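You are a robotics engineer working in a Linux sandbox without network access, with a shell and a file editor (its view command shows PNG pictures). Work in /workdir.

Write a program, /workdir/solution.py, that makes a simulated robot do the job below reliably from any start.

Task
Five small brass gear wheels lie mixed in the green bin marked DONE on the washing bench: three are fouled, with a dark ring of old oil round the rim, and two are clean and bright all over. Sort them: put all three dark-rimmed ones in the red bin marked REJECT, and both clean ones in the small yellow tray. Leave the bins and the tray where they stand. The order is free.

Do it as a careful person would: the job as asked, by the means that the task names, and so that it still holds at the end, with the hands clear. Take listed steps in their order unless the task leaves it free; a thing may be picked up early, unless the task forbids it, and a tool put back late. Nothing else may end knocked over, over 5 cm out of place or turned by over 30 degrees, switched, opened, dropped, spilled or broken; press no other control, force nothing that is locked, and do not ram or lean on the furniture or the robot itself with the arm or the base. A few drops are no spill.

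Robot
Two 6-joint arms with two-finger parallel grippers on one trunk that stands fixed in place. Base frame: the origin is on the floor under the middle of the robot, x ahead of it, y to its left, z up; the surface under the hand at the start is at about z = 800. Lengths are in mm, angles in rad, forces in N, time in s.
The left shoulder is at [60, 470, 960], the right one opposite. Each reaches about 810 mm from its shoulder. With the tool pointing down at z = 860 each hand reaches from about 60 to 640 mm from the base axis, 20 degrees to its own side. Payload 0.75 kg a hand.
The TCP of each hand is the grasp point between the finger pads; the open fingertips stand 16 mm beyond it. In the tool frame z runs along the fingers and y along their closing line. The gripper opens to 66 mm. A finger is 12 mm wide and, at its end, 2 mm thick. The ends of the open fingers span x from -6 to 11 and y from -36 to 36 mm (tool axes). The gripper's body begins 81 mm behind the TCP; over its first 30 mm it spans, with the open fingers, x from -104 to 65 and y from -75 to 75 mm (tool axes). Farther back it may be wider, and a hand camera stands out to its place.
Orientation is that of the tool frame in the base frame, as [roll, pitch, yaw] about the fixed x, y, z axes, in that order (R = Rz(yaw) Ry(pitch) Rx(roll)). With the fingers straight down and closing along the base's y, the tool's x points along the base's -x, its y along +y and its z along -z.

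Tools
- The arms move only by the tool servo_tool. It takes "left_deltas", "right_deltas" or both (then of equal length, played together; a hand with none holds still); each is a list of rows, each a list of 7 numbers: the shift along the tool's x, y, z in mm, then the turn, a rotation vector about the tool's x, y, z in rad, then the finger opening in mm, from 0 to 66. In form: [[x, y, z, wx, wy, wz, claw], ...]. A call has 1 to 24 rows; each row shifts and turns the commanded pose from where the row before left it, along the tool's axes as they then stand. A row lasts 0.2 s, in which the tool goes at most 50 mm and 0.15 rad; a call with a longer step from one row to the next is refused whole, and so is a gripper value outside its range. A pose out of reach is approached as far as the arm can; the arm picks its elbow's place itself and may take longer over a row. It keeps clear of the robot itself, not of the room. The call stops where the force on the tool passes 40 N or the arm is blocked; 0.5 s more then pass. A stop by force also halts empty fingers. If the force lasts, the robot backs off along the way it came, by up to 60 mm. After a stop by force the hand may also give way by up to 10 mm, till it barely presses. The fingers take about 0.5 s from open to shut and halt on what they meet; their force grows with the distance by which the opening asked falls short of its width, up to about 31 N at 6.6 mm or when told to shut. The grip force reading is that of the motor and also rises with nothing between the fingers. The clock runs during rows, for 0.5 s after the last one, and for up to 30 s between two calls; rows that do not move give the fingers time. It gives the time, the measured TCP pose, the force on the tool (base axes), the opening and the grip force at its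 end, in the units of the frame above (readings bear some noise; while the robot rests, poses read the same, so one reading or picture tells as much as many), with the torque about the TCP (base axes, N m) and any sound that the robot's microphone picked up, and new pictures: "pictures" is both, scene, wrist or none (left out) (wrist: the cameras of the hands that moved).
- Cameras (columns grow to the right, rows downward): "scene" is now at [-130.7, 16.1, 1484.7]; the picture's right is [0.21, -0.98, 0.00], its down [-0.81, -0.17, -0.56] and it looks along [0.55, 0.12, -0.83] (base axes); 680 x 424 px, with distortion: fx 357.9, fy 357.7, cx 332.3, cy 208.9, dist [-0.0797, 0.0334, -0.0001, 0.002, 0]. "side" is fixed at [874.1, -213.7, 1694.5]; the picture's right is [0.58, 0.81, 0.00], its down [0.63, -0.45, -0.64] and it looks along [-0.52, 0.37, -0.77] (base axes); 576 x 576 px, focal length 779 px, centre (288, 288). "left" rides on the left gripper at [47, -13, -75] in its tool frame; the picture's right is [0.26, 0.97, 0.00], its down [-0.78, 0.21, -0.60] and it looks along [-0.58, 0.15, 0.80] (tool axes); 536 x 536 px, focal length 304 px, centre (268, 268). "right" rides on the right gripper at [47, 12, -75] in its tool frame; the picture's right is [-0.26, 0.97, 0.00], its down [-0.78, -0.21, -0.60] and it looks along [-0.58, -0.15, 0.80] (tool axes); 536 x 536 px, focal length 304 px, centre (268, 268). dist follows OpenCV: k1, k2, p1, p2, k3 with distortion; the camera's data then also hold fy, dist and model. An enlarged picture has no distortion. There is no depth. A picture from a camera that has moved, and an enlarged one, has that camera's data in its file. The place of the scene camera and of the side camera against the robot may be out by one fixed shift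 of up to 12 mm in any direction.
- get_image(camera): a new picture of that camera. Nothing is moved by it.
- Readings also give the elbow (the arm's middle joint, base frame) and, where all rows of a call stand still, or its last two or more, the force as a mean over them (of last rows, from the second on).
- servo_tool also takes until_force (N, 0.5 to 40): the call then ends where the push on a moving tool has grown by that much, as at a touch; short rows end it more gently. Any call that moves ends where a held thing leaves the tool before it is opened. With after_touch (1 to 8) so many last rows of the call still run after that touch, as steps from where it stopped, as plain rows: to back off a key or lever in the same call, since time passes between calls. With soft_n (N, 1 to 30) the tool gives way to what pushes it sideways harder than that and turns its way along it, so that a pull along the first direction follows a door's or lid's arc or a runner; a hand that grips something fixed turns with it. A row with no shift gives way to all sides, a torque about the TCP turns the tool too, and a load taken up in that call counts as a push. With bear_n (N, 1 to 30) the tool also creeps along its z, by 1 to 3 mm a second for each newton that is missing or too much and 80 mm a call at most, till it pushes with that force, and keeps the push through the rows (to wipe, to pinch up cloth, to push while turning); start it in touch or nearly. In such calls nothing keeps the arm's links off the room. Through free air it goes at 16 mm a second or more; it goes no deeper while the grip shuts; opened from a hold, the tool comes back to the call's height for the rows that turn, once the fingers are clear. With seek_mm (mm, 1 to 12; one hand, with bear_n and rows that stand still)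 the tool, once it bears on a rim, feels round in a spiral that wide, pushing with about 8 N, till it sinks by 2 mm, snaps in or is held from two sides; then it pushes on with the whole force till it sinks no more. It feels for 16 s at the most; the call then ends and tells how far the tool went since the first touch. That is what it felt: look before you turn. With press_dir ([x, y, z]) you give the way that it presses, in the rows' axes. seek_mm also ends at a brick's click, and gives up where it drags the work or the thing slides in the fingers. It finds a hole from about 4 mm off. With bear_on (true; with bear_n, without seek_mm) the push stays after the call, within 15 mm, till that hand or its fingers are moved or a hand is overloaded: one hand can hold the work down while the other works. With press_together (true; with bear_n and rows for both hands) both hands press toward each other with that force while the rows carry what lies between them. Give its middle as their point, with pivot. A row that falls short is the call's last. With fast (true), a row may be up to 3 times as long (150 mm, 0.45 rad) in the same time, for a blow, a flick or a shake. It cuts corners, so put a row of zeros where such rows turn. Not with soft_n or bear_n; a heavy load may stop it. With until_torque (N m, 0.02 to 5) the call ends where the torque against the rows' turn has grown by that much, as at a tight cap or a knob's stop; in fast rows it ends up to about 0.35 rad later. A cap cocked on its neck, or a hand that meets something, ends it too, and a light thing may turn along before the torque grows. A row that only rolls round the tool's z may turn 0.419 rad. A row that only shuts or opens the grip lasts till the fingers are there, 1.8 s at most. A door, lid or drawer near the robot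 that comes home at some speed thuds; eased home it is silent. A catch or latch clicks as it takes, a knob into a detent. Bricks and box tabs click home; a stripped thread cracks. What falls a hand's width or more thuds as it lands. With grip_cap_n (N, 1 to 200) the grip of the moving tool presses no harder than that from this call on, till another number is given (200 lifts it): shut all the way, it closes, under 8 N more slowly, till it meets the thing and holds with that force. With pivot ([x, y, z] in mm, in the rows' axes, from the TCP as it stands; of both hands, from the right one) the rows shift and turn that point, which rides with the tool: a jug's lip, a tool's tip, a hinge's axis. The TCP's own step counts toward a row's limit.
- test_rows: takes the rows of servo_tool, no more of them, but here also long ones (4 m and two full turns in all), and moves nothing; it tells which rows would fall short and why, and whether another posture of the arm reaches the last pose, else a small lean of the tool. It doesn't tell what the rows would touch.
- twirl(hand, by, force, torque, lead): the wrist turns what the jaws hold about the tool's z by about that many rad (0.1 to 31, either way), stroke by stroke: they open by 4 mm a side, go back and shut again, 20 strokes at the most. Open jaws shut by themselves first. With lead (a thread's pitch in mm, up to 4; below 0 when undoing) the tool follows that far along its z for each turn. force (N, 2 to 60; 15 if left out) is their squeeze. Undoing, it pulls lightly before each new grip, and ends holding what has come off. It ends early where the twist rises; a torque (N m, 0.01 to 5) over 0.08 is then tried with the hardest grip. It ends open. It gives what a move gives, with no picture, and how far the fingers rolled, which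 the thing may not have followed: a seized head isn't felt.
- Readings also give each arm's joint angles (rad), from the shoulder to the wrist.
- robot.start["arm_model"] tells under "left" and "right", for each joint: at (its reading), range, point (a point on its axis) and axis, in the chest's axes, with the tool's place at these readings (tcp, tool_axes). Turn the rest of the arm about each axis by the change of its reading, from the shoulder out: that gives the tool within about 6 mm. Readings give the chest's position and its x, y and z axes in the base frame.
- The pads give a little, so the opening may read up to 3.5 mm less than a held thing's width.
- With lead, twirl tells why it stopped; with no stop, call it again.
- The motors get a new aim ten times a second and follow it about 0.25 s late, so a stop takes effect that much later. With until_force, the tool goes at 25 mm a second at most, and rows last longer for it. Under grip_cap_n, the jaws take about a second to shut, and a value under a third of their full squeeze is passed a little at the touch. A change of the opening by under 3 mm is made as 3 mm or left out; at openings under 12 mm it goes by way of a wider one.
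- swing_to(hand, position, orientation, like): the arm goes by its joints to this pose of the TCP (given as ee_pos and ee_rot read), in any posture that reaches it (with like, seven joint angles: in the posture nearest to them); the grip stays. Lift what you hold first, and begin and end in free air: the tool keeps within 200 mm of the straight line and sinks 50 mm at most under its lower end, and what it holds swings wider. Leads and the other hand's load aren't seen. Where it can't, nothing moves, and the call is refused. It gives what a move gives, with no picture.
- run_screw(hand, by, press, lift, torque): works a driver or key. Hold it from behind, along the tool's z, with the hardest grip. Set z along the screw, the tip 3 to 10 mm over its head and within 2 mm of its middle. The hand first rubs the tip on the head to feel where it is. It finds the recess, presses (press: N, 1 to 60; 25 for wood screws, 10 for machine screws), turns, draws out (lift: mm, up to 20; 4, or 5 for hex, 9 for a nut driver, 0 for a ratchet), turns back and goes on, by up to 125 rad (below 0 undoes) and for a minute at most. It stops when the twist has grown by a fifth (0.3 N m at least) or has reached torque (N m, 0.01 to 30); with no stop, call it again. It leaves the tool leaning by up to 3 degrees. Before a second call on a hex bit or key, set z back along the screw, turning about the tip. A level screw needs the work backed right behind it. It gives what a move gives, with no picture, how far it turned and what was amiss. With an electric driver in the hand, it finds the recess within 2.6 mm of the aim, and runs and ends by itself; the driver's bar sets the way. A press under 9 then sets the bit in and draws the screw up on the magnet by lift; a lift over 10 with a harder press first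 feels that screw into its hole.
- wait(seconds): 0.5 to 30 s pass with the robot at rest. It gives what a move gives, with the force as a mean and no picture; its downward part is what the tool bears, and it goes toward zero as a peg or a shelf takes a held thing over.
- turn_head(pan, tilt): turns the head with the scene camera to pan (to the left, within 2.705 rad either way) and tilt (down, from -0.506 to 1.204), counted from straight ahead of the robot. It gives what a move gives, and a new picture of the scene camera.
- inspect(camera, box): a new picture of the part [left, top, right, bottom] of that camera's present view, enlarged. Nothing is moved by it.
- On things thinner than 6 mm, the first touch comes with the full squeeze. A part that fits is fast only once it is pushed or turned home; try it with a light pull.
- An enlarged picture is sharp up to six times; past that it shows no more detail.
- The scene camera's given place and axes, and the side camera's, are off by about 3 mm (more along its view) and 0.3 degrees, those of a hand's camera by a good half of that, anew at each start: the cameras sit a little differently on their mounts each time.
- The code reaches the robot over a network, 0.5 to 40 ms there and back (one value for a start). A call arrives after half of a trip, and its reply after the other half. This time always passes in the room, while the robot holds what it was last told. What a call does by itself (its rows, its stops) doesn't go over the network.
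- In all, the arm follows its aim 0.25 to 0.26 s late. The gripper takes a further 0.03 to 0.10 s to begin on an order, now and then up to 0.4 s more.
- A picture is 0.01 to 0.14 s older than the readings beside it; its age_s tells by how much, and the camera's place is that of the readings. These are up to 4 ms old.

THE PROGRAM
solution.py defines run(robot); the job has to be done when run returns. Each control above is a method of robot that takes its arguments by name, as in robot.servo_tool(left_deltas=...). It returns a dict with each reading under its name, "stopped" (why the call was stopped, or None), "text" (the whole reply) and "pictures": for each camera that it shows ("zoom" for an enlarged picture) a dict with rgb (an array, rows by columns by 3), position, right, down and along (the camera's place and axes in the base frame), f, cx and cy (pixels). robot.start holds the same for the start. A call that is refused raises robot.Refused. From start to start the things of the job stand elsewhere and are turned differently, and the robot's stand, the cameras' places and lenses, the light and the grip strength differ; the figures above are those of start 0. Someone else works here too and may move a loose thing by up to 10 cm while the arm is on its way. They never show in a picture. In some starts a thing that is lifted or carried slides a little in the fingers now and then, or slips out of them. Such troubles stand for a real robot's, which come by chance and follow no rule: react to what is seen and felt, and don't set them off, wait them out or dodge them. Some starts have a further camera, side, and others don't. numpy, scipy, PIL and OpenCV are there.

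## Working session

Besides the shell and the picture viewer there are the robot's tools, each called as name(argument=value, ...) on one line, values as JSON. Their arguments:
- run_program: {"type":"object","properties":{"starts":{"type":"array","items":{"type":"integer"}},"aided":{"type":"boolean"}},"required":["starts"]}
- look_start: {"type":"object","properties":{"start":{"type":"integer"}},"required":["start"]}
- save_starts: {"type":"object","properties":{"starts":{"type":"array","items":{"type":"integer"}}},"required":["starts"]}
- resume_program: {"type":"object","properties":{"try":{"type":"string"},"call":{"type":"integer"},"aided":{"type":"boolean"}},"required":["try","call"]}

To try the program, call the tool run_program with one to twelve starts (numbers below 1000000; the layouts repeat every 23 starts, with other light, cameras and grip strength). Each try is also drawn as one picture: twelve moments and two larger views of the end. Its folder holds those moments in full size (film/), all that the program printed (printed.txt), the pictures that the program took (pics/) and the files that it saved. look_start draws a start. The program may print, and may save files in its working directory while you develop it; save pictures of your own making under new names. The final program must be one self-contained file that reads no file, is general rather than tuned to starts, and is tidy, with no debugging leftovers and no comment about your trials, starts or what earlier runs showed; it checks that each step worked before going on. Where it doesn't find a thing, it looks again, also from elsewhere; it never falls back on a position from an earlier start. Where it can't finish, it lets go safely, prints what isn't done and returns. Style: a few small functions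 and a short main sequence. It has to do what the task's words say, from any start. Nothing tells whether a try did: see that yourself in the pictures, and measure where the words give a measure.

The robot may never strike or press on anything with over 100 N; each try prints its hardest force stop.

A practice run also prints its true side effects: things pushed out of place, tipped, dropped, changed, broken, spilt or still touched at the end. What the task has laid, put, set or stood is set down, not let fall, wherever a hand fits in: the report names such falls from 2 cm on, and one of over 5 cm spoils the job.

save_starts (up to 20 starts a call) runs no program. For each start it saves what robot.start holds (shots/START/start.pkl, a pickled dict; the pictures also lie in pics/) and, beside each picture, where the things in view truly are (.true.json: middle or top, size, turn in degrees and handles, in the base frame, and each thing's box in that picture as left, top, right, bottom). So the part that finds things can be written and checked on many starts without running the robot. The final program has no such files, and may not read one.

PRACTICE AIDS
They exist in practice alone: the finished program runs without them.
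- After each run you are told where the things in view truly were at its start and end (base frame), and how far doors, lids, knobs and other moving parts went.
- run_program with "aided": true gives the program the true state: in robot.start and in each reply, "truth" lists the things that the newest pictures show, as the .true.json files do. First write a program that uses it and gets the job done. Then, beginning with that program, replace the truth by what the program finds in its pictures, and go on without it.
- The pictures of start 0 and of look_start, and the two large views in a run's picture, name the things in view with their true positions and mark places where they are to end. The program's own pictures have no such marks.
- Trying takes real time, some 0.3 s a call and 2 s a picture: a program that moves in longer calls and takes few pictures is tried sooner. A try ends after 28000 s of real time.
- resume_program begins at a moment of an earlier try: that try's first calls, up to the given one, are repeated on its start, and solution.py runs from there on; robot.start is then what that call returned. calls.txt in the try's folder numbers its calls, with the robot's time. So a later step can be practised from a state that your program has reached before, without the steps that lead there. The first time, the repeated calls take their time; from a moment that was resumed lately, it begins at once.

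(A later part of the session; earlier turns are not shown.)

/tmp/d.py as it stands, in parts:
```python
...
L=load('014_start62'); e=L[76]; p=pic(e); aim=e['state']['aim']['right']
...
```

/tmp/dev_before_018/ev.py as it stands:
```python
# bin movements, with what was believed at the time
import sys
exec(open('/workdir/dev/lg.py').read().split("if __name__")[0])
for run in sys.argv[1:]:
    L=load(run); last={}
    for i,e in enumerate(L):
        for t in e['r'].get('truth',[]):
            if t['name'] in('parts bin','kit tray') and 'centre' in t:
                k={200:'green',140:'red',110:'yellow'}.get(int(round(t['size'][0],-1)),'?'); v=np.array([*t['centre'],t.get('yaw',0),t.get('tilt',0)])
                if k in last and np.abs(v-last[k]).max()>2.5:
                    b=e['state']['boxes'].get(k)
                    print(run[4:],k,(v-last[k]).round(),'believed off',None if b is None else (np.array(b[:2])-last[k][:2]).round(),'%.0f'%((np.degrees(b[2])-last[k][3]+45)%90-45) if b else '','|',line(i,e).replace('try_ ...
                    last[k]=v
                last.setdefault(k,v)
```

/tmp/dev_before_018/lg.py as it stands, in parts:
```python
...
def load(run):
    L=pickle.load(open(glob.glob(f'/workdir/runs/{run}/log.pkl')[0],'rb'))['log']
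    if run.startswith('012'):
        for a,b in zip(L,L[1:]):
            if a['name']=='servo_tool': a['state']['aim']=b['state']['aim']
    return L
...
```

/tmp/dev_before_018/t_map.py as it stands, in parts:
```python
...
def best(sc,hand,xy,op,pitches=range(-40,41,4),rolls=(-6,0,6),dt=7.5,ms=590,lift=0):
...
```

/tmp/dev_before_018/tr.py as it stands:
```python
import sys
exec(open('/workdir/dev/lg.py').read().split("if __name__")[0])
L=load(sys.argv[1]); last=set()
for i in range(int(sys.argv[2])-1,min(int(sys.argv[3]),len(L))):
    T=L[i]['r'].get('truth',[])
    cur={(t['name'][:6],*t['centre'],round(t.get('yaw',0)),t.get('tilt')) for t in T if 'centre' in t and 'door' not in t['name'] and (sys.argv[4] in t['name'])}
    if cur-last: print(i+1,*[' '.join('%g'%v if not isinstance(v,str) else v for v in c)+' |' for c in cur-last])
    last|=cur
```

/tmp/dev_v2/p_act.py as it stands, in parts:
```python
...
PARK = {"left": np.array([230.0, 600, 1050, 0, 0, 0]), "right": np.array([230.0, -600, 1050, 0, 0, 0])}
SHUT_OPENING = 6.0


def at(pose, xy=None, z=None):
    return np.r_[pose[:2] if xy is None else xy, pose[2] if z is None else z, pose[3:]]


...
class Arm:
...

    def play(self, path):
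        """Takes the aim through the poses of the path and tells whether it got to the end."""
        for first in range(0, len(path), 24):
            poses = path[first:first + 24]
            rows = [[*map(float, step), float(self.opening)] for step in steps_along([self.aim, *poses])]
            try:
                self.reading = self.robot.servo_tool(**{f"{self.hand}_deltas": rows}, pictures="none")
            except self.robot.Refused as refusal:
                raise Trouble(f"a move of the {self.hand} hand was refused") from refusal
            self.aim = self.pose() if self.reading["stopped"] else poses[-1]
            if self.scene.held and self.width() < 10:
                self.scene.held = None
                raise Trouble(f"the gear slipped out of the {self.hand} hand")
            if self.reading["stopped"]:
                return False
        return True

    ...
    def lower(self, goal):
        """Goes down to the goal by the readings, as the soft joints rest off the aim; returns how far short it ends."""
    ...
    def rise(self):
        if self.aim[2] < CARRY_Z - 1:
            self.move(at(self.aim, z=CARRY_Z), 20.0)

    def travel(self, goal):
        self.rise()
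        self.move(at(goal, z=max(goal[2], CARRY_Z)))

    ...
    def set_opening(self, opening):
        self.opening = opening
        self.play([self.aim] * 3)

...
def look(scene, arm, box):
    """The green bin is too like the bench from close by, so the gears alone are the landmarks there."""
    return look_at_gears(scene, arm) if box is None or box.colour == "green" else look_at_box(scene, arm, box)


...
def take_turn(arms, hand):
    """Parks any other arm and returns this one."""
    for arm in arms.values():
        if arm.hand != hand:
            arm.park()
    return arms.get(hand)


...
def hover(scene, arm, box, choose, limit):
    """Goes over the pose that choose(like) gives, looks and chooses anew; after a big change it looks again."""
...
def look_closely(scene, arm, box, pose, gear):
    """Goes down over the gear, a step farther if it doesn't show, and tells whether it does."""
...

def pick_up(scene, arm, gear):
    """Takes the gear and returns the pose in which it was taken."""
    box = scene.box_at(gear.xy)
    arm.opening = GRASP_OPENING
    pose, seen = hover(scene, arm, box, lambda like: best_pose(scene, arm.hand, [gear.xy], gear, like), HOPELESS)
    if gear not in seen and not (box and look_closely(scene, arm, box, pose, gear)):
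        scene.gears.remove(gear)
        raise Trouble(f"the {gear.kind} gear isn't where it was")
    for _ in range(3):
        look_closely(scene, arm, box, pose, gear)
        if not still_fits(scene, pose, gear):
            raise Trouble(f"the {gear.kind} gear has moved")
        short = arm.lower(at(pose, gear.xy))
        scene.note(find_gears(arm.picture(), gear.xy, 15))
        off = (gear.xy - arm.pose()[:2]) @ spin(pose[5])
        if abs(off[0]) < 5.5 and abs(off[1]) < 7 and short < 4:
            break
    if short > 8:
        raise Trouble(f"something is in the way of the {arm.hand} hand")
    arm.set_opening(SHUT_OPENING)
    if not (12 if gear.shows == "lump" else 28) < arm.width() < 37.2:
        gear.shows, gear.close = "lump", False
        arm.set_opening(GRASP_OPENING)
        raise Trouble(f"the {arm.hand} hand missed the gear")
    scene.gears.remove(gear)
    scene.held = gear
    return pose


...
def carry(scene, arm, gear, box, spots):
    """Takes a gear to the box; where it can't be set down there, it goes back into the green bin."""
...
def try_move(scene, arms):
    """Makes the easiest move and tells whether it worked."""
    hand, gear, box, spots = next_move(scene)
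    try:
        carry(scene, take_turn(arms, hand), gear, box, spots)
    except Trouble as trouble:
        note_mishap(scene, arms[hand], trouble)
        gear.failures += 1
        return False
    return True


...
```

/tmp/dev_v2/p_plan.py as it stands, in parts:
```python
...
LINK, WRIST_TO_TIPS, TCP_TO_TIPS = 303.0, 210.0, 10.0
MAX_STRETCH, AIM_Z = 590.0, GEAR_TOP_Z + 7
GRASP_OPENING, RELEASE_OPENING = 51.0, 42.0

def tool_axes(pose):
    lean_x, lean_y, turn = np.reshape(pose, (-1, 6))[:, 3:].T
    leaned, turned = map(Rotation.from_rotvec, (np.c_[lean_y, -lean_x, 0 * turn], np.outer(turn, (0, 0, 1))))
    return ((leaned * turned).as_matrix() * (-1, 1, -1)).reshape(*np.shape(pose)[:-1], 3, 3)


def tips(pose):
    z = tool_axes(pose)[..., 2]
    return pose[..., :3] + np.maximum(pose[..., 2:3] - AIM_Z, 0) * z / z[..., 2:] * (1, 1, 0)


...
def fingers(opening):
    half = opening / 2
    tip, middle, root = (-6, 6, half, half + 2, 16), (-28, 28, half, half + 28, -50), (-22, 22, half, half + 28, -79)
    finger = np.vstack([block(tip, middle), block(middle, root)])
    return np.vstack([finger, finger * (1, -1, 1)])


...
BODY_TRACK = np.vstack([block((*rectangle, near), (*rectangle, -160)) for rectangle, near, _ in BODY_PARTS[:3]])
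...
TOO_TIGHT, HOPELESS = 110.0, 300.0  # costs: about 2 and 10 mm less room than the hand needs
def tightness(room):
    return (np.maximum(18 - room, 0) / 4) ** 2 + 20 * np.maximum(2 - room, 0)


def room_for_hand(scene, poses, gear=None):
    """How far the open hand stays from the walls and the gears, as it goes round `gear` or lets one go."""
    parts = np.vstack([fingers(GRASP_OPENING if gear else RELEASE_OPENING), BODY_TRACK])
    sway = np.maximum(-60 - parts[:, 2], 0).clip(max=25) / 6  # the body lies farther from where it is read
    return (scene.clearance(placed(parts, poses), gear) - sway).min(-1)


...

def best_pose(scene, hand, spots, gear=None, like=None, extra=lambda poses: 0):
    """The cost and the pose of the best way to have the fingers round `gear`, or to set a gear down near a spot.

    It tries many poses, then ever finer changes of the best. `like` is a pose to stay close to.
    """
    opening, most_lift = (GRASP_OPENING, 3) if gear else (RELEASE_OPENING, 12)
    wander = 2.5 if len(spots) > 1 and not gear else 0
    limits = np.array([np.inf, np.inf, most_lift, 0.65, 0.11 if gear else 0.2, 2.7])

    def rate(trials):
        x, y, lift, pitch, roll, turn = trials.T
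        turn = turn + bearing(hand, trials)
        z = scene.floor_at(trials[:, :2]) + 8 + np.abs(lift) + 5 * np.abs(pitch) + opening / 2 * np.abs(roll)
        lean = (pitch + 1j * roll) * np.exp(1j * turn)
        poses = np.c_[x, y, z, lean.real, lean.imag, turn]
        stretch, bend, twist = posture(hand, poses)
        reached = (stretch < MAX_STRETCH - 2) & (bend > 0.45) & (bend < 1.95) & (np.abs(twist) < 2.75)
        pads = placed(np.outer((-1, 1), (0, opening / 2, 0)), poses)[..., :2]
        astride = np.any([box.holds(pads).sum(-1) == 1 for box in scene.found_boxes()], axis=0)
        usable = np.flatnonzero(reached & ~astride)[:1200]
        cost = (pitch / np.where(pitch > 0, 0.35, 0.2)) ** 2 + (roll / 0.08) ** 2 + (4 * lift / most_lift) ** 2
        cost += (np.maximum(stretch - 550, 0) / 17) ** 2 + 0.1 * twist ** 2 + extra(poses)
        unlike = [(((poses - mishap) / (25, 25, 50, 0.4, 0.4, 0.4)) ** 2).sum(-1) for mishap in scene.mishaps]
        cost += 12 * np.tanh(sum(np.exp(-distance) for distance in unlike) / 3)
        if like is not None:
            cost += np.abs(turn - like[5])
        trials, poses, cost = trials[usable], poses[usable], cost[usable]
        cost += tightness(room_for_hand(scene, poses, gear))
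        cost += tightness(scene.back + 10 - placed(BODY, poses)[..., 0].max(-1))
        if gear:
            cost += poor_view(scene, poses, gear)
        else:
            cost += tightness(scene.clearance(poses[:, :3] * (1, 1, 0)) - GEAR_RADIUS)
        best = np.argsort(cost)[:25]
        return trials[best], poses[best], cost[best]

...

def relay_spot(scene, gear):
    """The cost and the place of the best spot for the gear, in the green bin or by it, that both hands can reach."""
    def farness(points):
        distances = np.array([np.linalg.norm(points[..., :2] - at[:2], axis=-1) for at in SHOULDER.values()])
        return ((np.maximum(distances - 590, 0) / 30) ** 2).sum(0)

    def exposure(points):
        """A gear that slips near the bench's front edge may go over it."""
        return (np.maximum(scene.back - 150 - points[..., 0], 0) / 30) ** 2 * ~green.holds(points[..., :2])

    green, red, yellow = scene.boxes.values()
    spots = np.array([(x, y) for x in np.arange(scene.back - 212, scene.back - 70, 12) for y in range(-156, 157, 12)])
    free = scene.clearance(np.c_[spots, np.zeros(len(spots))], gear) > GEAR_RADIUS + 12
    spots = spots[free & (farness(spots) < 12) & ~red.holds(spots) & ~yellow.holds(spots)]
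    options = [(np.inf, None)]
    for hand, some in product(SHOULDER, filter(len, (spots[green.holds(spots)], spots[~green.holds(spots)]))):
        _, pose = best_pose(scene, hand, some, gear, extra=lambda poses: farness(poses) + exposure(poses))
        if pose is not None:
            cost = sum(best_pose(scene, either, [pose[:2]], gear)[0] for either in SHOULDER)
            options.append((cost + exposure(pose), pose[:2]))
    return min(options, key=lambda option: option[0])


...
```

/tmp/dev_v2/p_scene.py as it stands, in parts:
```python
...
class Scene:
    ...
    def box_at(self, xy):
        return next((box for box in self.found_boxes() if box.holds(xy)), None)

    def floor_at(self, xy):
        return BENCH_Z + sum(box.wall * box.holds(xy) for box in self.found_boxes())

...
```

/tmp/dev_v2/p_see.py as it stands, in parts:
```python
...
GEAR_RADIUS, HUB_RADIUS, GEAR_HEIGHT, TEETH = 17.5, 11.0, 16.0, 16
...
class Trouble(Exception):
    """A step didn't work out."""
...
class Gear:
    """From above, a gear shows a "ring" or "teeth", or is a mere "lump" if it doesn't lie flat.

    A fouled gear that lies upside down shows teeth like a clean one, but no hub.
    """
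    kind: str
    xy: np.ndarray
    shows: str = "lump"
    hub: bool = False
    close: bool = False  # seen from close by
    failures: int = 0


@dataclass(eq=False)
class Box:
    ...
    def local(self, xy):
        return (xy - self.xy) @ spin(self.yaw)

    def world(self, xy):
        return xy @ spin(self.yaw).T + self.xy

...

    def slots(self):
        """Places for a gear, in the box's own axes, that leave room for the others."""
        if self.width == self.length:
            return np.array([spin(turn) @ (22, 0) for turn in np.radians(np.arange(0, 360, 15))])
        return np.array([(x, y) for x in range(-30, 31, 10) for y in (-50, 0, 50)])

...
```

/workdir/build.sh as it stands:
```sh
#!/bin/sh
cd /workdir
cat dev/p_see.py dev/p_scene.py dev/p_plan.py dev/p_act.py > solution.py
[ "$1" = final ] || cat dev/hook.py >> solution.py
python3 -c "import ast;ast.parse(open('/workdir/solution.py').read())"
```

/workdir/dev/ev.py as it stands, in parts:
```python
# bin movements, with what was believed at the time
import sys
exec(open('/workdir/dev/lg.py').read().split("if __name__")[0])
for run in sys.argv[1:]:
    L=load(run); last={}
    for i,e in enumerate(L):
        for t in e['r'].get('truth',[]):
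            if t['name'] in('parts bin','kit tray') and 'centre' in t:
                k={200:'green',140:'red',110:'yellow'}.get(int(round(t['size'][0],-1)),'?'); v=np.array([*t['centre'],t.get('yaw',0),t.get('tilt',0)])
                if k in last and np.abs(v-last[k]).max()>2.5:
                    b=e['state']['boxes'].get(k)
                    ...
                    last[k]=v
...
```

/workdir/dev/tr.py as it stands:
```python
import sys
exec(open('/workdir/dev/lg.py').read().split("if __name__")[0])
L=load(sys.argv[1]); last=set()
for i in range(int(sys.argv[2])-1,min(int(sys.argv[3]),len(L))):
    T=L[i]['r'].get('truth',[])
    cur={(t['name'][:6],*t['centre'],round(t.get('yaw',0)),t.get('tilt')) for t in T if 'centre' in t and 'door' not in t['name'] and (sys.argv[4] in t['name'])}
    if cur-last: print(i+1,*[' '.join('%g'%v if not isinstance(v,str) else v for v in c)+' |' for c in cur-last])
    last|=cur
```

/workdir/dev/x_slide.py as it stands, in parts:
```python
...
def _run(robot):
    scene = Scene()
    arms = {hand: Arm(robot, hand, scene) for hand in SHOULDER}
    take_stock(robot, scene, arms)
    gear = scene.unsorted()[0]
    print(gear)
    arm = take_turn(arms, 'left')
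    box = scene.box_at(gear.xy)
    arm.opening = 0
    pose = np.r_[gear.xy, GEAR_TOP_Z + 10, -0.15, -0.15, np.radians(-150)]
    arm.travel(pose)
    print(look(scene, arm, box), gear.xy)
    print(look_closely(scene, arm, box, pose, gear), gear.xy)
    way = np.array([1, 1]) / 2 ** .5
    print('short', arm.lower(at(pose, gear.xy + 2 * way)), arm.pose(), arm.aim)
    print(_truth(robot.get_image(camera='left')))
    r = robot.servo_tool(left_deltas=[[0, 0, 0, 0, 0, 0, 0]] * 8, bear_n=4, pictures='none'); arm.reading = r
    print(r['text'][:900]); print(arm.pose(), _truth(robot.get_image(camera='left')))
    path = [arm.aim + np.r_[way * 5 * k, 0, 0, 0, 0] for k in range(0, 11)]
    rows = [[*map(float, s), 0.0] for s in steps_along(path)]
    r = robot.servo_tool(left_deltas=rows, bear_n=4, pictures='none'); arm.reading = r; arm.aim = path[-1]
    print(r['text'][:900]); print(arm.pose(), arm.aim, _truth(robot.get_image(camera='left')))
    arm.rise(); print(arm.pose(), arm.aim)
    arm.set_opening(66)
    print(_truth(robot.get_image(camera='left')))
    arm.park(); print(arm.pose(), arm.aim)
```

resume_program(try="020_start210", call=178, aided=true)

```text
start 210: the program crashed; ended at 305 s after 24 calls; force stops 0; side effects: pinion is still touched; picture: runs/023_start210/film.png
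truly, at the start (base frame, mm): oily pinion middle [505.0, 141.0, 812.0], turned 90.0 degrees; inspection reject bin top [506.0, 451.0, 804.0], turned 75.0 degrees; oily pinion middle [455.0, 171.0, 812.0], turned 90.0 degrees; oily pinion middle [555.0, 111.0, 812.0], turned 90.0 degrees; brass pinion middle [455.0, 111.0, 812.0], turned 90.0 degrees; first kit tray top [446.0, -131.0, 803.0], turned 155.0 degrees; brass pinion middle [555.0, 171.0, 812.0], turned 90.0 degrees; parts bin middle [506.0, 451.0, 835.0], turned 75.0 degrees; kit tray middle [446.0, -131.0, 820.0], turned 154.0 degrees; parts bin middle [505.0, 141.0, 845.0], turned -90.0 degrees; wash button middle [742.0, 195.0, 962.0], slid to -0.0 (shut 0.0, open 4.0); cleaner lid middle [788.0, 390.0, 953.0], turned to -0.0 degrees (shut 0.0, open 100.0); wash time dial middle [736.0, 140.0, 882.0], turned to 0.0 degrees (shut 0.0, open 60.0); ultrasonic cleaner power switch middle [736.0, 80.0, 957.0], turned to 0.0 degrees (shut 0.0, open 90.0); washing bench first drawer middle [548.0, 120.0, 676.0], slid to 0.0 (shut 0.0, open 331.0)
truly, at the end (base frame, mm): oily pinion middle [530.0, 415.0, 812.0], turned 19.0 degrees; inspection reject bin top [506.0, 451.0, 804.0], turned 75.0 degrees; oily pinion middle [506.0, 469.0, 812.0], turned 90.0 degrees; oily pinion middle [459.0, 456.0, 812.0], turned 107.0 degrees; brass pinion middle [403.0, 69.0, 812.0], turned -160.0 degrees; first kit tray top [446.0, -131.0, 803.0], turned 155.0 degrees; brass pinion middle [442.0, -146.0, 811.0], turned 123.0 degrees; parts bin middle [505.0, 141.0, 845.0], turned -90.0 degrees; kit tray middle [446.0, -131.0, 820.0], turned 154.0 degrees; washing bench first drawer middle [548.0, 120.0, 676.0],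 slid to 0.0 (shut 0.0, open 331.0); wash time dial middle [736.0, 140.0, 882.0], turned to 0.0 degrees (shut 0.0, open 60.0); ultrasonic cleaner power switch middle [736.0, 80.0, 957.0], turned to 0.0 degrees (shut 0.0, open 90.0); wash button middle [742.0, 195.0, 962.0], slid to -0.0 (shut 0.0, open 4.0); parts bin middle [506.0, 451.0, 835.0], turned 75.0 degrees; sponge middle [480.0, -880.0, 816.0]
truly, parts that move: wash button slides from 0 (shut) to 4 (open) mm: -0 at the start, -0 to -0 on the way, -0 at the end; cleaner lid turns from 0 (shut) to 100 (open) degrees: -0 at the start, -0 to -0 on the way, -0 at the end; wash time dial turns from 0 (shut) to 60 (open) degrees: 0 at the start, 0 to 0 on the way, 0 at the end; ultrasonic cleaner power switch turns from 0 (shut) to 90 (open) degrees: 0 at the start, 0 to 0 on the way, 0 at the end; washing bench first drawer slides from 0 (shut) to 331 (open) mm: 0 at the start, 0 to 0 on the way, 0 at the end; drying cabinet door turns from 0 (shut) to 110 (open) degrees: 0 at the start, 0 to 0 on the way, 0 at the end
Gear(kind='clean', xy=array([387.8,  68.7]), shows='teeth', hub=False, close=np.False_, failures=0)
[Gear(kind='clean', xy=array([393.9,  68.9]), shows='teeth', hub=False, close=np.False_, failures=0)] [393.9  68.9]
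True [403.1  73.6]
short 1.7210394271329506 [408.1  72.6 830.7  -0.1  -0.2  -2.6] [402.9  75.3 819.2  -0.1  -0.1  -2.6]
[('brass pin', [406.0, 67.0, 812.0], -160.0, 180), ('brass pin', [442.0, -146.0, 811.0], 123.0, 0), ('parts bin', [505.0, 141.0, 845.0], -90.0, 0)]
Traceback (most recent call last):
  File "solution.py", line 1063, in run
    try: _run(_Spy(robot))
         ~~~~^^^^^^^^^^^^^
  File "solution.py", line 1091, in _run
    r = robot.servo_tool(left_deltas=[[0, 0, 0, 0, 0, 0, 0]] * 8, bear_n=4, pictures='none'); arm.reading = r
  File "solution.py", line 1045, in call
    if name == 'servo_tool' and st: st['aim'][next(n for n in k if n.endswith('_deltas'))[:-7]] = _sys._getframe(1).f_locals['poses'][-1].copy()
                                                                                                  ~~~~~~~~~~~~~~~~~~~~~~~~~~^^^^^^^^^
KeyError: "local variable ''poses'' is not defined"
```

```bash
cd /workdir; sed -i "s/    if name == 'servo_tool' and st: st/    if name == 'servo_tool' and st and 'poses' in _sys._getframe(1).f_locals: st/" dev/hook.py; sed -i 's/GEAR_TOP_Z + 10, -0.15/GEAR_TOP_Z + 18, -0.15/' dev/x_slide.py; ./build.sh; cat dev/x_slide.py >> solution.py
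```

```text
(no output)
```

resume_program(try="020_start210", call=178, aided=true)

```text
start 210: the program ran to its end; ended at 316 s after 31 calls; force stops 0; side effects: none; picture: runs/024_start210/film.png
truly, at the start (base frame, mm): oily pinion middle [505.0, 141.0, 812.0], turned 90.0 degrees; inspection reject bin top [506.0, 451.0, 804.0], turned 75.0 degrees; oily pinion middle [455.0, 171.0, 812.0], turned 90.0 degrees; oily pinion middle [555.0, 111.0, 812.0], turned 90.0 degrees; brass pinion middle [455.0, 111.0, 812.0], turned 90.0 degrees; first kit tray top [446.0, -131.0, 803.0], turned 155.0 degrees; brass pinion middle [555.0, 171.0, 812.0], turned 90.0 degrees; parts bin middle [506.0, 451.0, 835.0], turned 75.0 degrees; kit tray middle [446.0, -131.0, 820.0], turned 154.0 degrees; parts bin middle [505.0, 141.0, 845.0], turned -90.0 degrees; wash button middle [742.0, 195.0, 962.0], slid to -0.0 (shut 0.0, open 4.0); cleaner lid middle [788.0, 390.0, 953.0], turned to -0.0 degrees (shut 0.0, open 100.0); wash time dial middle [736.0, 140.0, 882.0], turned to 0.0 degrees (shut 0.0, open 60.0); ultrasonic cleaner power switch middle [736.0, 80.0, 957.0], turned to 0.0 degrees (shut 0.0, open 90.0); washing bench first drawer middle [548.0, 120.0, 676.0], slid to 0.0 (shut 0.0, open 331.0)
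truly, at the end (base frame, mm): oily pinion middle [530.0, 415.0, 812.0], turned 19.0 degrees; inspection reject bin top [506.0, 451.0, 804.0], turned 75.0 degrees; oily pinion middle [506.0, 469.0, 812.0], turned 90.0 degrees; oily pinion middle [459.0, 456.0, 812.0], turned 107.0 degrees; brass pinion middle [434.0, 102.0, 812.0], turned -159.0 degrees; first kit tray top [446.0, -131.0, 803.0], turned 155.0 degrees; brass pinion middle [442.0, -146.0, 811.0], turned 123.0 degrees; parts bin middle [506.0, 451.0, 835.0], turned 75.0 degrees; sponge middle [480.0, -880.0, 816.0]
truly, parts that move: wash button slides from 0 (shut) to 4 (open) mm: -0 at the start, -0 to -0 on the way, -0 at the end; cleaner lid turns from 0 (shut) to 100 (open) degrees: -0 at the start, -0 to -0 on the way, -0 at the end; wash time dial turns from 0 (shut) to 60 (open) degrees: 0 at the start, 0 to 0 on the way, 0 at the end; ultrasonic cleaner power switch turns from 0 (shut) to 90 (open) degrees: 0 at the start, 0 to 0 on the way, 0 at the end; washing bench first drawer slides from 0 (shut) to 331 (open) mm: 0 at the start, 0 to 0 on the way, 0 at the end; drying cabinet door turns from 0 (shut) to 110 (open) degrees: 0 at the start, 0 to 0 on the way, 0 at the end
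ss pin', [442.0, -146.0, 811.0], 123.0, 0), ('parts bin', [505.0, 141.0, 845.0], -90.0, 0)]
t: 304.9
left_ee_pos: [408.2, 77.0, 840.8]
left_ee_rot: [3.098, 0.201, 0.522]
left_contact_force: [12.1, -10.5, 8.9]
left_mean force: [10.26, -8.7, 8.46]
left_torque: [0.38, 0.06, -0.06]
left_gripper_width: 0.0
left_grasp_force: 25.6
left_joint angles: [0.768, 0.735, 0.0, 1.197, 0.216, 1.229, -1.923]
left_elbow: [235.8, 298.7, 1143.2]
right_ee_pos: [228.5, -602.3, 1060.6]
right_ee_rot: [3.102, 0.038, 3.141]
right_contact_force: [-3.1, 2.7, -1.4]
right_mean force: [-2.22, 2.99, -1.76]
right_torque: [-0.13, -0.05, -0.06]
right_gripper_width: 65.9
right_grasp_force: 0.2
right_joint angles: [-0.717, -0.482, 0.0, 2.032, 0.054, 1.59, -0.717]
right_elbow: [-5.2, -413.0, 1253.0]
left joints allow a turn about the tool's z of: [1.047, -4.887]
chest position: [0.1, 0.1, 959.8]
chest axes: [[1.0, 0.0, 0.0002], [0.0, 1.0, 0.0], [-0.0002, 0.0, 1.0]]
head pan, tilt: [0.002, 0.801]
[405.9  74.9 831.   -0.2  -0.1  -2.6] [('brass pin', [405.0, 68.0, 812.0], -160.0, 180), ('brass pin', [442.0, -146.0, 811.0], 123.0, 0), ('parts bin', [505.0, 141.0, 845.0], -90.0, 0)]
t: 307.4
left_ee_pos: [436.1, 104.2, 840.8]
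left_ee_rot: [3.082, 0.206, 0.51]
left_contact_force: [-14.1, 7.0, 5.9]
left_torque: [-0.17, -0.34, 0.07]
left_gripper_width: 0.0
left_grasp_force: 25.7
left_joint angles: [0.691, 0.738, 0.0, 1.194, 0.225, 1.236, -2.012]
left_elbow: [248.9, 313.2, 1141.8]
right_ee_pos: [228.6, -602.3, 1060.7]
right_ee_rot: [3.102, 0.038, 3.141]
right_contact_force: [-1.3, 2.2, -2.1]
right_torque: [-0.1, -0.08, -0.08]
right_gripper_width: 65.9
right_grasp_force: 0.0
right_joint angles: [-0.717, -0.482, 0.0, 2.032, 0.054, 1.59, -0.717]
right_elbow: [-5.2, -413.0, 1253.0]
left joints allow a turn about the tool's z of: [1.047, -5.061]
chest position: [0.1, -0.0, 959.8]
chest axes: [[1.0, 0.0, 0.0001], [0.0, 1.0, 0.0001], [-0.0001, -0.0001, 1.0]]
head pan, tilt: [0.002, 0.801]
[433.8 101.9 831.   -0.2  -0.2  -2.6] [441.5 107.9 842.8  -0.1  -0.1  -2.6] [('brass pin', [433.0, 96.0, 812.0], -160.0, 180), ('brass pin', [442.0, -146.0, 811.0], 123.0, 0), ('parts bin', [505.0, 141.0, 845.0], -90.0, 0)]
[436.1 116.4 918.3  -0.2  -0.1  -2.6] [441.5 107.9 958.   -0.1  -0.2  -2.6]
[('brass pin', [434.0, 102.0, 812.0], -159.0, 180), ('brass pin', [442.0, -146.0, 811.0], 123.0, 0), ('parts bin', [505.0, 141.0, 845.0], -90.0, 0)]
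[ 222.1  594.4 1031.7   -0.    -0.    -0. ] [ 230.  600. 1050.    0.    0.    0.]
```

```bash
cd /workdir; python3 - <<'EOF'
import re
def sub(path, old, new, n=1):
    s=open(path).read(); assert s.count(old)>=1, (path, old); assert n!=1 or s.count(old)==1, (path, old, s.count(old)); open(path,'w').write(s.replace(old,new))
see,plan,act='dev/p_see.py','dev/p_plan.py','dev/p_act.py'
sub(see,"    failures: int = 0\n","    failures: int = 0\n    slides: int = 0\n")
sub(see,'''    def slots(self):
''','''    def inward(self, xy):
        """The nearest place in the box where a gear has room all round."""
        limit = np.maximum(np.array([self.width, self.length]) / 2 - 60, 0)
        return self.world(np.clip(self.local(xy), -limit, limit))

    def slots(self):
''')
sub(plan,"GRASP_OPENING, RELEASE_OPENING = 51.0, 42.0","GRASP_OPENING, RELEASE_OPENING, SHUT_OPENING = 51.0, 42.0, 6.0")
sub(act,"SHUT_OPENING = 6.0\n","")
sub(plan,'''def room_for_hand(scene, poses, gear=None):
    """How far the open hand stays from the walls and the gears, as it goes round `gear` or lets one go."""
    parts = np.vstack([fingers(GRASP_OPENING if gear else RELEASE_OPENING), BODY_TRACK])
''','''def room_for_hand(scene, poses, gear, opening=GRASP_OPENING):
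    """How far the hand stays from the walls and from the gears other than `gear`."""
    parts = np.vstack([fingers(opening), BODY_TRACK])
''')
sub(plan,'''def best_pose(scene, hand, spots, gear=None, like=None, extra=lambda poses: 0):
    """The cost and the pose of the best way to have the fingers round `gear`, or to set a gear down near a spot.

    It tries many poses, then ever finer changes of the best. `like` is a pose to stay close to.
    """
    opening, most_lift = (GRASP_OPENING, 3) if gear else (RELEASE_OPENING, 12)
    wander = 2.5 if len(spots) > 1 and not gear else 0
    limits = np.array([np.inf, np.inf, most_lift, 0.65, 0.11 if gear else 0.2, 2.7])
''','''def best_pose(scene, hand, spots, gear=None, like=None, extra=lambda poses: 0, on_top=False):
    """The cost and the pose of the best way to have the fingers round `gear` or on top of it, or to set a gear down.

    It tries many poses at the spots, then ever finer changes of the best. `like` is a pose to stay close to.
    """
    opening, height, most_lift, most_roll, easy_roll = (
        (SHUT_OPENING, 6 + GEAR_HEIGHT, 3, 0.5, 0.3) if on_top else
        (GRASP_OPENING, 8, 3, 0.11, 0.08) if gear else (RELEASE_OPENING, 8, 12, 0.2, 0.08))
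    wander = 2.5 if len(spots) > 1 and not gear else 0
    limits = np.array([np.inf, np.inf, most_lift, 0.65, most_roll, 2.7])
''')
sub(plan,"z = scene.floor_at(trials[:, :2]) + 8 + np.abs(lift)","z = scene.floor_at(trials[:, :2]) + height + np.abs(lift)")
sub(plan,"(roll / 0.08) ** 2 + (4","(roll / easy_roll) ** 2 + (4")
sub(plan,"tightness(room_for_hand(scene, poses, gear))","tightness(room_for_hand(scene, poses, gear, opening))")
sub(plan,'''def relay_spot(scene, gear):''','''def lies_cramped(scene, hand, gear):
    """Whether to slide the gear away from the walls first: there is little room round it, or a grasp has failed."""
    box = scene.box_at(gear.xy)
    if not box or gear.slides > gear.failures + 1 or np.linalg.norm(box.inward(gear.xy) - gear.xy) < 10:
        return False
    _, pose = best_pose(scene, hand, [gear.xy], gear)
    return pose is None or gear.failures > gear.slides or room_for_hand(scene, pose, gear) < 10


def relay_spot(scene, gear):''')
sub(act,'''    def play(self, path):
''','''    def play(self, path, **options):
''')
sub(act,'''rows}, pictures="none")''','''rows}, pictures="none", **options)''')
sub(act,'''    def travel(self, goal):
''','''    def drag(self, shift):
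        """Bears lightly on what lies under the fingertips, draws it along and rises.

        Bearing moves the commanded pose by an unknown amount; a swing to the aim makes the two agree again.
        """
        self.play([self.aim + np.r_[share * shift, 0, 0, 0, 0] for share in np.linspace(-0.7, 1, 18).clip(0)], bear_n=4)
        self.rise()
        axes = tool_axes(self.aim)
        try:
            self.reading = self.robot.swing_to(
                hand=self.hand, position=(tips(self.aim) - TCP_TO_TIPS * axes[:, 2]).tolist(),
                orientation=Rotation.from_matrix(axes).as_euler("xyz").tolist(),
                like=list(self.reading[f"{self.hand}_joint angles"]))
        except self.robot.Refused:
            self.aim = self.pose()

    def travel(self, goal):
''')
sub(act,'''def pick_up(scene, arm, gear):
    """Takes the gear and returns the pose in which it was taken."""
    box = scene.box_at(gear.xy)
    arm.opening = GRASP_OPENING
    pose, seen = hover(scene, arm, box, lambda like: best_pose(scene, arm.hand, [gear.xy], gear, like), HOPELESS)
    if gear not in seen and not (box and look_closely(scene, arm, box, pose, gear)):
        scene.gears.remove(gear)
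        raise Trouble(f"the {gear.kind} gear isn't where it was")
    for _ in range(3):
''','''def approach(scene, arm, box, gear, on_top=False):
    """Goes over the gear, makes sure that it is there, and returns the pose in which to take it or to touch it."""
    def choose(like):
        return best_pose(scene, arm.hand, [gear.xy], gear, like, on_top=on_top)

    arm.opening = SHUT_OPENING if on_top else GRASP_OPENING
    pose, seen = hover(scene, arm, box, choose, HOPELESS)
    if gear not in seen and not (box and look_closely(scene, arm, box, pose, gear)):
        scene.gears.remove(gear)
        raise Trouble(f"the {gear.kind} gear isn't where it was")
    return pose


def slide_free(scene, arm, gear):
    """Slides the gear away from the walls with the shut fingertips on its top, and looks where it has got to."""
    box = scene.box_at(gear.xy)
    gear.slides += 1
    pose = approach(scene, arm, box, gear, on_top=True)
    shift = box.inward(gear.xy) - gear.xy
    if not look_closely(scene, arm, box, pose, gear) or np.linalg.norm(gear.xy - pose[:2]) > 30:
        raise Trouble(f"the {gear.kind} gear has moved")
    if arm.lower(at(pose, gear.xy + 0.08 * shift, pose[2] + 10)) > (15 if gear.shows == "lump" else 6):
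        raise Trouble(f"something is in the way of the {arm.hand} hand")
    arm.drag(1.15 * shift)
    gear.xy, gear.close = gear.xy + shift, False
    arm.set_opening(GRASP_OPENING)
    if gear not in look(scene, arm, box):
        raise Trouble(f"the {gear.kind} gear isn't seen where it was slid to")


def pick_up(scene, arm, gear):
    """Takes the gear and returns the pose in which it was taken."""
    box = scene.box_at(gear.xy)
    pose = approach(scene, arm, box, gear)
    for _ in range(3):
''')
sub(act,'''    try:
        carry(scene, take_turn(arms, hand), gear, box, spots)
    except''','''    try:
        if lies_cramped(scene, hand, gear):
            slide_free(scene, take_turn(arms, hand), gear)
        else:
            carry(scene, take_turn(arms, hand), gear, box, spots)
    except''')
EOF
cat >> dev/hook.py <<'EOF'
_slide = slide_free
def slide_free(scene, arm, gear):
    print('   slide', len(_LOG), gear.xy.round(), gear.shows); _slide(scene, arm, gear); print('   slid to', gear.xy.round())
EOF
./build.sh; awk 'length>120' dev/p_*.py; python3 -c "
import pickle;L=pickle.load(open('runs/022_start210/log.pkl','rb'))['log'];print(L[0]['r'].keys())"; cat dev/drop.py
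```

```text
dict_keys(['stopped', 't', 'left_ee_pos', 'left_ee_rot', 'left_contact_force', 'left_torque', 'left_gripper_width', 'left_grasp_force', 'left_joint angles', 'left_elbow', 'right_ee_pos', 'right_ee_rot', 'right_contact_force', 'right_torque', 'right_gripper_width', 'right_grasp_force', 'right_joint angles', 'right_elbow', "left joints allow a turn about the tool's z of", 'chest position', 'chest axes', 'head pan, tilt', 'truth', 'pictures'])

# ---- practice experiment: let gears fall from the carrying height to see how they come to lie
_put_down = put_down
_DROPS = []
def put_down(scene, arm, box, spots, grasp):
    if len(_DROPS) < 4 and _DROPS.count(id(scene.held)) < 2 and (not _DROPS or _DROPS[-1] != id(scene.held) or len(_DROPS) % 2):
        rng = np.random.default_rng(int(abs(grasp[0] * 1000)))
        green = scene.boxes['green']
        goal = box.world(spots).mean(0)
        line = np.linspace(grasp[:2], goal, 200)
        if len(_DROPS) != 1 and green.holds(grasp[:2]) and not green.holds(goal):
            xy = line[np.flatnonzero(green.holds(line, rng.uniform(9, 20)))[-1]] if green.holds(line, 20).any() else line[0]
        else:
            xy = line[rng.integers(200)]
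        _DROPS.append(id(scene.held))
        _, pose = best_release(scene, arm.hand, box.world(spots), grasp, grasp)
        pose = grasp if pose is None else (grasp + pose) / 2
        arm.travel(at(pose, xy))
        arm.move(np.r_[arm.aim[:2] + xy - tips(arm.pose())[:2], arm.aim[2:]])
        print('   DROP at', tips(arm.pose()).round(), len(_LOG))
        arm.opening = 44
        arm.move(arm.aim + np.r_[8 * (goal - xy) / (np.linalg.norm(goal - xy) + 1), 0, 0, 0, 0])
        arm.set_opening(6)
    return _put_down(scene, arm, box, spots, grasp)
```

resume_program(try="020_start210", call=178, aided=true)

```text
start 210: the program ran to its end; ended at 462 s after 121 calls; force stops 1, the hardest at 40 N; side effects: none; picture: runs/025_start210/film.png
truly, at the start (base frame, mm): oily pinion middle [505.0, 141.0, 812.0], turned 90.0 degrees; inspection reject bin top [506.0, 451.0, 804.0], turned 75.0 degrees; oily pinion middle [455.0, 171.0, 812.0], turned 90.0 degrees; oily pinion middle [555.0, 111.0, 812.0], turned 90.0 degrees; brass pinion middle [455.0, 111.0, 812.0], turned 90.0 degrees; first kit tray top [446.0, -131.0, 803.0], turned 155.0 degrees; brass pinion middle [555.0, 171.0, 812.0], turned 90.0 degrees; parts bin middle [506.0, 451.0, 835.0], turned 75.0 degrees; kit tray middle [446.0, -131.0, 820.0], turned 154.0 degrees; parts bin middle [505.0, 141.0, 845.0], turned -90.0 degrees; wash button middle [742.0, 195.0, 962.0], slid to -0.0 (shut 0.0, open 4.0); cleaner lid middle [788.0, 390.0, 953.0], turned to -0.0 degrees (shut 0.0, open 100.0); wash time dial middle [736.0, 140.0, 882.0], turned to 0.0 degrees (shut 0.0, open 60.0); ultrasonic cleaner power switch middle [736.0, 80.0, 957.0], turned to 0.0 degrees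 (shut 0.0, open 90.0); washing bench first drawer middle [548.0, 120.0, 676.0], slid to 0.0 (shut 0.0, open 331.0)
truly, at the end (base frame, mm): oily pinion middle [530.0, 415.0, 812.0], turned 19.0 degrees; inspection reject bin top [506.0, 451.0, 804.0], turned 75.0 degrees; oily pinion middle [506.0, 469.0, 812.0], turned 90.0 degrees; oily pinion middle [459.0, 456.0, 812.0], turned 107.0 degrees; brass pinion middle [452.0, -109.0, 811.0], turned 24.0 degrees; first kit tray top [446.0, -131.0, 803.0], turned 155.0 degrees; brass pinion middle [443.0, -145.0, 811.0], turned 124.0 degrees; parts bin middle [506.0, 451.0, 835.0], turned 75.0 degrees; sponge middle [480.0, -880.0, 816.0]
truly, parts that move: wash button slides from 0 (shut) to 4 (open) mm: -0 at the start, -0 to -0 on the way, -0 at the end; cleaner lid turns from 0 (shut) to 100 (open) degrees: -0 at the start, -0 to -0 on the way, -0 at the end; wash time dial turns from 0 (shut) to 60 (open) degrees: 0 at the start, 0 to 0 on the way, 0 at the end; ultrasonic cleaner power switch turns from 0 (shut) to 90 (open) degrees: 0 at the start, 0 to 0 on the way, 0 at the end; washing bench first drawer slides from 0 (shut) to 331 (open) mm: 0 at the start, 0 to 0 on the way, 0 at the end; drying cabinet door turns from 0 (shut) to 110 (open) degrees: 0 at the start, 0 to 0 on the way, 0 at the end
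14 right clean [386.  69.] -> yellow 
   slide 15 [386.  69.] teeth
   slid to [428.  80.]
29 left clean [428.  80.] -> green [409. -12.]
70 right clean [403. -13.] -> yellow 
   STOP call 89 stopped in row 1 (right hand): the force on the tool passed its limit at 40 N (the readings are from after the stop); the commanded pose is now the me
Trouble: the right hand was stopped.
Done: 3 of 3 fouled gears are in the red box.
Done: 2 of 2 clean gears are in the yellow box.
```

```bash
cd /workdir; python3 dev/tr.py 025_start210 1 121 brass | cut -c1-120; python3 dev/ev.py 025_start210;  python3 dev/lg.py 025_start210 14 112 | grep -v "picture\|inspect" | cut -c1-150
```

```text
1 brass  442 -146 811 123 0 | brass  403 71 812 -160 180 |
23 brass  403 71 812 -160 179 |
24 brass  402 69 812 -160 180 |
25 brass  431 88 812 -159 180 |
26 brass  424 75 812 -160 180 |
38 brass  425 75 812 -160 180 |
40 brass  424 76 812 -160 180 |
47 brass  423 78 812 -160 180 |
55 brass  431 74 812 -161 180 |
56 brass  466 141 917 -160 174 |
57 brass  286 -45 949 -27 164 |
58 brass  286 -45 948 -26 164 |
60 brass  370 -17 930 47 149 |
61 brass  391 -28 848 49 154 |
63 brass  398 -29 849 49 153 |
64 brass  403 -35 812 54 165 |
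65 brass  403 -35 812 55 167 |
66 brass  401 -32 812 55 167 |
67 brass  401 -32 808 55 180 |
81 brass  406 -31 808 55 180 |
82 brass  398 -52 925 56 176 |
83 brass  462 -144 931 108 174 |
84 brass  461 -144 932 109 174 |
86 brass  464 -141 855 110 173 |
88 brass  443 -146 812 123 4 | brass  468 -137 826 112 176 |
89 brass  443 -146 811 124 0 | brass  469 -136 827 112 177 |
90 brass  443 -145 811 124 0 | brass  461 -143 938 116 176 |
91 brass  458 -140 960 -40 176 |
92 brass  458 -138 962 -64 176 |
95 brass  452 -127 944 24 169 |
96 brass  451 -127 944 24 169 |
98 brass  453 -134 945 27 165 |
99 brass  457 -114 867 26 164 |
101 brass  452 -115 859 26 164 |
102 brass  453 -104 816 26 164 |
104 brass  453 -103 815 27 165 |
105 brass  453 -108 811 27 180 |
106 brass  452 -109 811 24 180 |
start210 green [-2. -3.  0.  1.  0.] believed off [-0. -6.] 0 | 25 r slide_free/slide_free/drag n18 aim[430.  87. 824.] [ 17.  12. -78.] s601 err[ 7. 13.  6.] F[-12. -17.  10.] 23 w6.3
15 l take_turn/park/travel n14 aim[ 230.  600. 1050.] [0. 0. 0.] s369 err[ 1. -3. -3.] F[-2. -3. -8.] 9 w65.8
16 r approach/hover/travel n20 aim[386.  69. 958.] [-12.  30. -84.] s565 err[ 33. -82.  20.] F[-19. -18.  -5.] 27 w6.4
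18 r approach/hover/travel n8 aim[409.  80. 958.] [ 18.  13. -78.] s565 err[-43. -33.   6.] F[ -5. -14.  -8.] 17 w6.4
19 r slide_free/slide_free/look_closely n7 aim[409.  80. 854.] [ 17.  12. -78.] s578 err[-9. -7. 21.] F[-16. -25.  -1.] 30 w6.4
21 r slide_free/slide_free/lower n1 aim[398.  73. 854.] [ 17.  12. -78.] s567 err[-6. -9. -3.] F[16. 30. -2.] 34 w6.4
22 r slide_free/slide_free/lower n3 aim[404.  81. 832.] [ 17.  12. -78.] s582 err[-0.  1. 22.] F[-17. -30.  -1.] 35 w6.4
23 r slide_free/slide_free/lower n1 aim[397.  70. 820.] [ 17.  12. -78.] s570 err[ 3.  6. 14.] F[15. 32.  2.] 35 w6.2
24 r slide_free/slide_free/lower n1 aim[401.  70. 824.] [ 17.  12. -78.] s572 err[-1.  4. 10.] F[-6. -7. -4.] 10 w6.4
25 r slide_free/slide_free/drag n18 aim[430.  87. 824.] [ 17.  12. -78.] s601 err[ 7. 13.  6.] F[-12. -17.  10.] 23 w6.3
26 r slide_free/drag/rise n8 aim[430.  87. 958.] [ 19.  15. -78.] s564 err[-39. -34. -33.] F[17. 27.  2.] 32 w6.4
27 swing_to slide_free/slide_free/drag
28 r slide_free/slide_free/set_opening n3 aim[430.  87. 958.] [ 19.  15. -78.] s564 err[-48. -40. -33.] F[-2. -3. -8.] 9 w51.2
30 r take_turn/park/travel n21 aim[ 230. -600. 1050.] [0. 0. 0.] s369 err[-2.  4. -5.] F[-8.  6. -9.] 13 w51.2
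31 l approach/hover/travel n20 aim[428.  80. 958.] [ -17.  -24. -124.] s563 err[41. 63. -8.] F[-19.  11.  -5.] 23 w50.8
33 l approach/hover/travel n3 aim[417.  64. 958.] [ -18.  -26. -117.] s556 err[ 45.  67. -16.] F[16. -8.  2.] 18 w50.8
34 l pick_up/look_closely n7 aim[417.  64. 854.] [ -18.  -26. -117.] s529 err[ 9. 16. -3.] F[ 4. -2.  5.] 7 w50.8
36 l pick_up/lower n1 aim[425.  63. 854.] [ -18.  -26. -117.] s537 err[ 3. 15. -8.] F[-17.  11.   0.] 20 w50.8
37 l pick_up/lower n4 aim[429.  62. 811.] [ -18.  -26. -117.] s537 err[ 1.  4. 13.] F[-16.  18.  20.] 31 w49.1
38 l pick_up/lower n1 aim[424.  64. 804.] [ -18.  -26. -117.] s531 err[ 6.  2. 19.] F[ 6.  5. 25.] 27 w48.9
40 l pick_up/look_closely n4 aim[425.  68. 854.] [ -18.  -26. -117.] s534 err[  0.  17. -29.] F[ 0. -2. -8.] 8 w50.8
42 l pick_up/look_closely n3 aim[425.  68. 833.] [ -18.  -26. -117.] s532 err[ 2. 10. -9.] F[ 7. -3.  5.] 9 w50.4
44 l pick_up/lower n3 aim[427.  68. 811.] [ -18.  -26. -117.] s531 err[ 5.  4. 12.] F[ 3.  5. 19.] 20 w49.4
45 l pick_up/lower n1 aim[424.  74. 804.] [ -18.  -26. -117.] s525 err[ 7. -2. 18.] F[ 9. -1. 24.] 25 w49.7
47 l pick_up/look_closely n4 aim[429.  78. 854.] [ -18.  -26. -117.] s532 err[  0.  17. -28.] F[-3.  0. -7.] 8 w50.8
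49 l pick_up/look_closely n3 aim[429.  78. 833.] [ -18.  -26. -117.] s529 err[ 1.  7. -7.] F[ 3. -0.  4.] 5 w50.8
51 l pick_up/lower n1 aim[425.  70. 833.] [ -18.  -26. -117.] s530 err[-0.  8. -7.] F[-7.  6.  4.] 10 w50.8
52 l pick_up/lower n3 aim[427.  69. 811.] [ -18.  -26. -117.] s531 err[ 1.  5. 13.] F[-17.  18.  20.] 32 w49.1
53 l pick_up/lower n1 aim[426.  73. 804.] [ -18.  -26. -117.] s528 err[ 4. -0. 19.] F[ 3.  4. 25.] 25 w48.6
55 l pick_up/set_opening n3 aim[426.  73. 804.] [ -18.  -26. -117.] s528 err[ 7. -2. 19.] F[10. -3. 22.] 25 w35.1
56 l hover/travel/rise n9 aim[426.  73. 958.] [ -18.  -26. -117.] s560 err[ 40.  65. -30.] F[-1.  1. -8.] 9 w35.1
57 l put_down/hover/travel n20 aim[409. -12. 958.] [39.  8.  7.] s565 err[-110.  -19.  -11.] F[-4. 24. -4.] 25 w34.0
60 l put_down/hover/travel n13 aim[402. -12. 958.] [11. -6. 87.] s565 err[-30.  14. -32.] F[  7. -13.  -3.] 15 w34.0
61 l put_down n7 aim[402. -12. 858.] [ 6.  0. 87.] s587 err[-10.   2. -11.] F[-10.  15.  -0.] 18 w34.0
63 l put_down/lower n1 aim[409. -15. 858.] [ 7. -0. 87.] s590 err[-10.   4. -11.] F[-16.  23.  -2.] 28 w34.0
64 l put_down/lower n5 aim[409. -17. 805.] [ 6.  0. 87.] s589 err[-5. -0.  5.] F[ 1. -3. 14.] 14 w34.2
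65 l put_down/lower n1 aim[407. -12. 806.] [ 6.  0. 87.] s584 err[-1. -4.  4.] F[ 14. -24.  11.] 30 w34.0
66 l put_down/lower n1 aim[403.  -8. 807.] [ 6.  0. 87.] s579 err[-0. -5.  2.] F[ 17. -26.  10.] 33 w34.0
67 l put_down/set_opening n3 aim[403.  -8. 807.] [ 6.  0. 87.] s579 err[-0. -4.  3.] F[-3.  5.  6.] 9 w41.2
68 l put_down/rise n9 aim[403.  -8. 958.] [11. -5. 87.] s565 err[-27.  13. -27.] F[ 16. -24.   2.] 29 w42.0
69 l put_down/set_opening n3 aim[403.  -8. 958.] [11. -5. 87.] s565 err[-28.  13. -27.] F[ 12. -17.   0.] 21 w65.9
71 l take_turn/park/travel n18 aim[ 230.  600. 1050.] [0. 0. 0.] s369 err[ 0. -3. -0.] F[-6. -6. -8.] 11 w65.9
72 r approach/hover/travel n18 aim[403. -13. 958.] [-1. 10. 98.] s565 err[  0. -28.  -9.] F[-17. -20.  -5.] 27 w51.2
74 r pick_up/look_closely n7 aim[403. -13. 854.] [-1.  8. 98.] s555 err[ 0. -7. -4.] F[ 0. -1.  4.] 4 w51.2
76 r pick_up/lower n1 aim[401. -26. 854.] [-1.  8. 98.] s544 err[ -5.  -8. -28.] F[19. 22. -3.] 30 w51.2
77 r pick_up/lower n5 aim[406. -21. 803.] [-1.  8. 98.] s546 err[-2. -6.  5.] F[-18. -23.  16.] 34 w49.8
78 r pick_up/lower n1 aim[403. -24. 804.] [-1.  8. 98.] s543 err[ 1. -4.  4.] F[ 5.  5. 19.] 20 w49.8
79 r pick_up/lower n1 aim[400. -26. 805.] [-1.  8. 98.] s539 err[ 3. -2.  3.] F[12. 12. 14.] 22 w50.7
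81 r pick_up/set_opening n3 aim[400. -26. 805.] [-1.  8. 98.] s539 err[ 5. -1.  2.] F[11.  9. 12.] 19 w34.9
82 r hover/travel/rise n9 aim[400. -26. 958.] [-1.  8. 98.] s562 err[ -3. -22. -34.] F[ -2.  -1. -11.] 11 w34.9
83 r put_down/hover/travel n9 aim[ 464. -140.  958.] [  0.   1. 151.] s558 err[ -3.  -1. -27.] F[14. 13. -3.] 19 w34.9
86 r put_down n7 aim[ 464. -135.  858.] [  1.   0. 154.] s534 err[-1. -2. -3.] F[4. 3. 5.] 7 w34.9
88 r put_down/lower n5 aim[ 462. -133.  807.] [  1.   0. 154.] s526 err[ 5. -0. 18.] F[ 8.  4. 28.] 30 w35.0
89 r put_down/lower n1 aim[ 456. -135.  795.] [  1.   0. 154.] s519 err[11.  2. 31.] F[-5. -4. -1.] 7 w34.9 STOP
    stopped in row 1 (right hand): the force on the tool passed its limit at 40 N (the readings are from after the stop); the commanded pose is now th
90 r hover/travel/rise n8 aim[ 467. -133.  958.] [  3.   1. 154.] s551 err[ -7.  -6. -20.] F[ -1.  -2. -11.] 11 w34.7
91 r put_down/hover/travel n24 aim[ 463. -135.  958.] [ 1. -0. -3.] s558 err[-3. -2.  1.] F[-18. -16.  -9.] 26 w34.7
92 r put_down/hover/travel n4 aim[ 462. -135.  958.] [  1.  -0. -26.] s559 err[-2. -1.  3.] F[ 0. -1.  2.] 2 w34.7
95 r put_down/hover/travel n14 aim[ 466. -105.  958.] [ 6.  8. 63.] s531 err[-13. -18. -15.] F[20. 18.  2.] 27 w34.7
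98 r put_down/hover/travel n3 aim[ 455. -102.  958.] [ 1. 12. 65.] s529 err[ -1. -27. -14.] F[20. 16.  0.] 25 w34.7
99 r put_down n7 aim[ 455. -102.  858.] [ 1. 12. 65.] s513 err[ 3. -8.  9.] F[4. 3. 5.] 7 w34.7
101 r put_down/lower n1 aim[ 450. -103.  858.] [ 1. 12. 65.] s509 err[ 2. -9.  1.] F[10.  6.  3.] 12 w34.7
102 r put_down/lower n5 aim[ 451. -100.  809.] [ 1. 12. 65.] s509 err[2. 0. 7.] F[-1. -1.  4.] 5 w34.7
103 r put_down/lower n1 aim[ 452. -102.  807.] [ 1. 12. 65.] s508 err[2. 2. 8.] F[3. 2. 6.] 7 w34.7
104 r put_down/lower n1 aim[ 452. -104.  806.] [ 1. 12. 65.] s507 err[2. 4. 8.] F[10.  9.  9.] 16 w34.7
105 r put_down/set_opening n3 aim[ 452. -104.  806.] [ 1. 12. 65.] s507 err[2. 4. 9.] F[-4. -4. -1.] 6 w41.7
106 r put_down/rise n9 aim[ 452. -104.  958.] [ 1. 12. 65.] s526 err[ -5. -29. -17.] F[ -2.  -0. -11.] 11 w41.7
107 r put_down/set_opening n3 aim[ 452. -104.  958.] [ 1. 12. 65.] s526 err[ -4. -29. -16.] F[-2. -2. -9.] 9 w65.7
109 r take_turn/park/travel n15 aim[ 230. -600. 1050.] [0. 0. 0.] s369 err[-1.  1. -7.] F[ -4.   5. -10.] 12 w65.7
```

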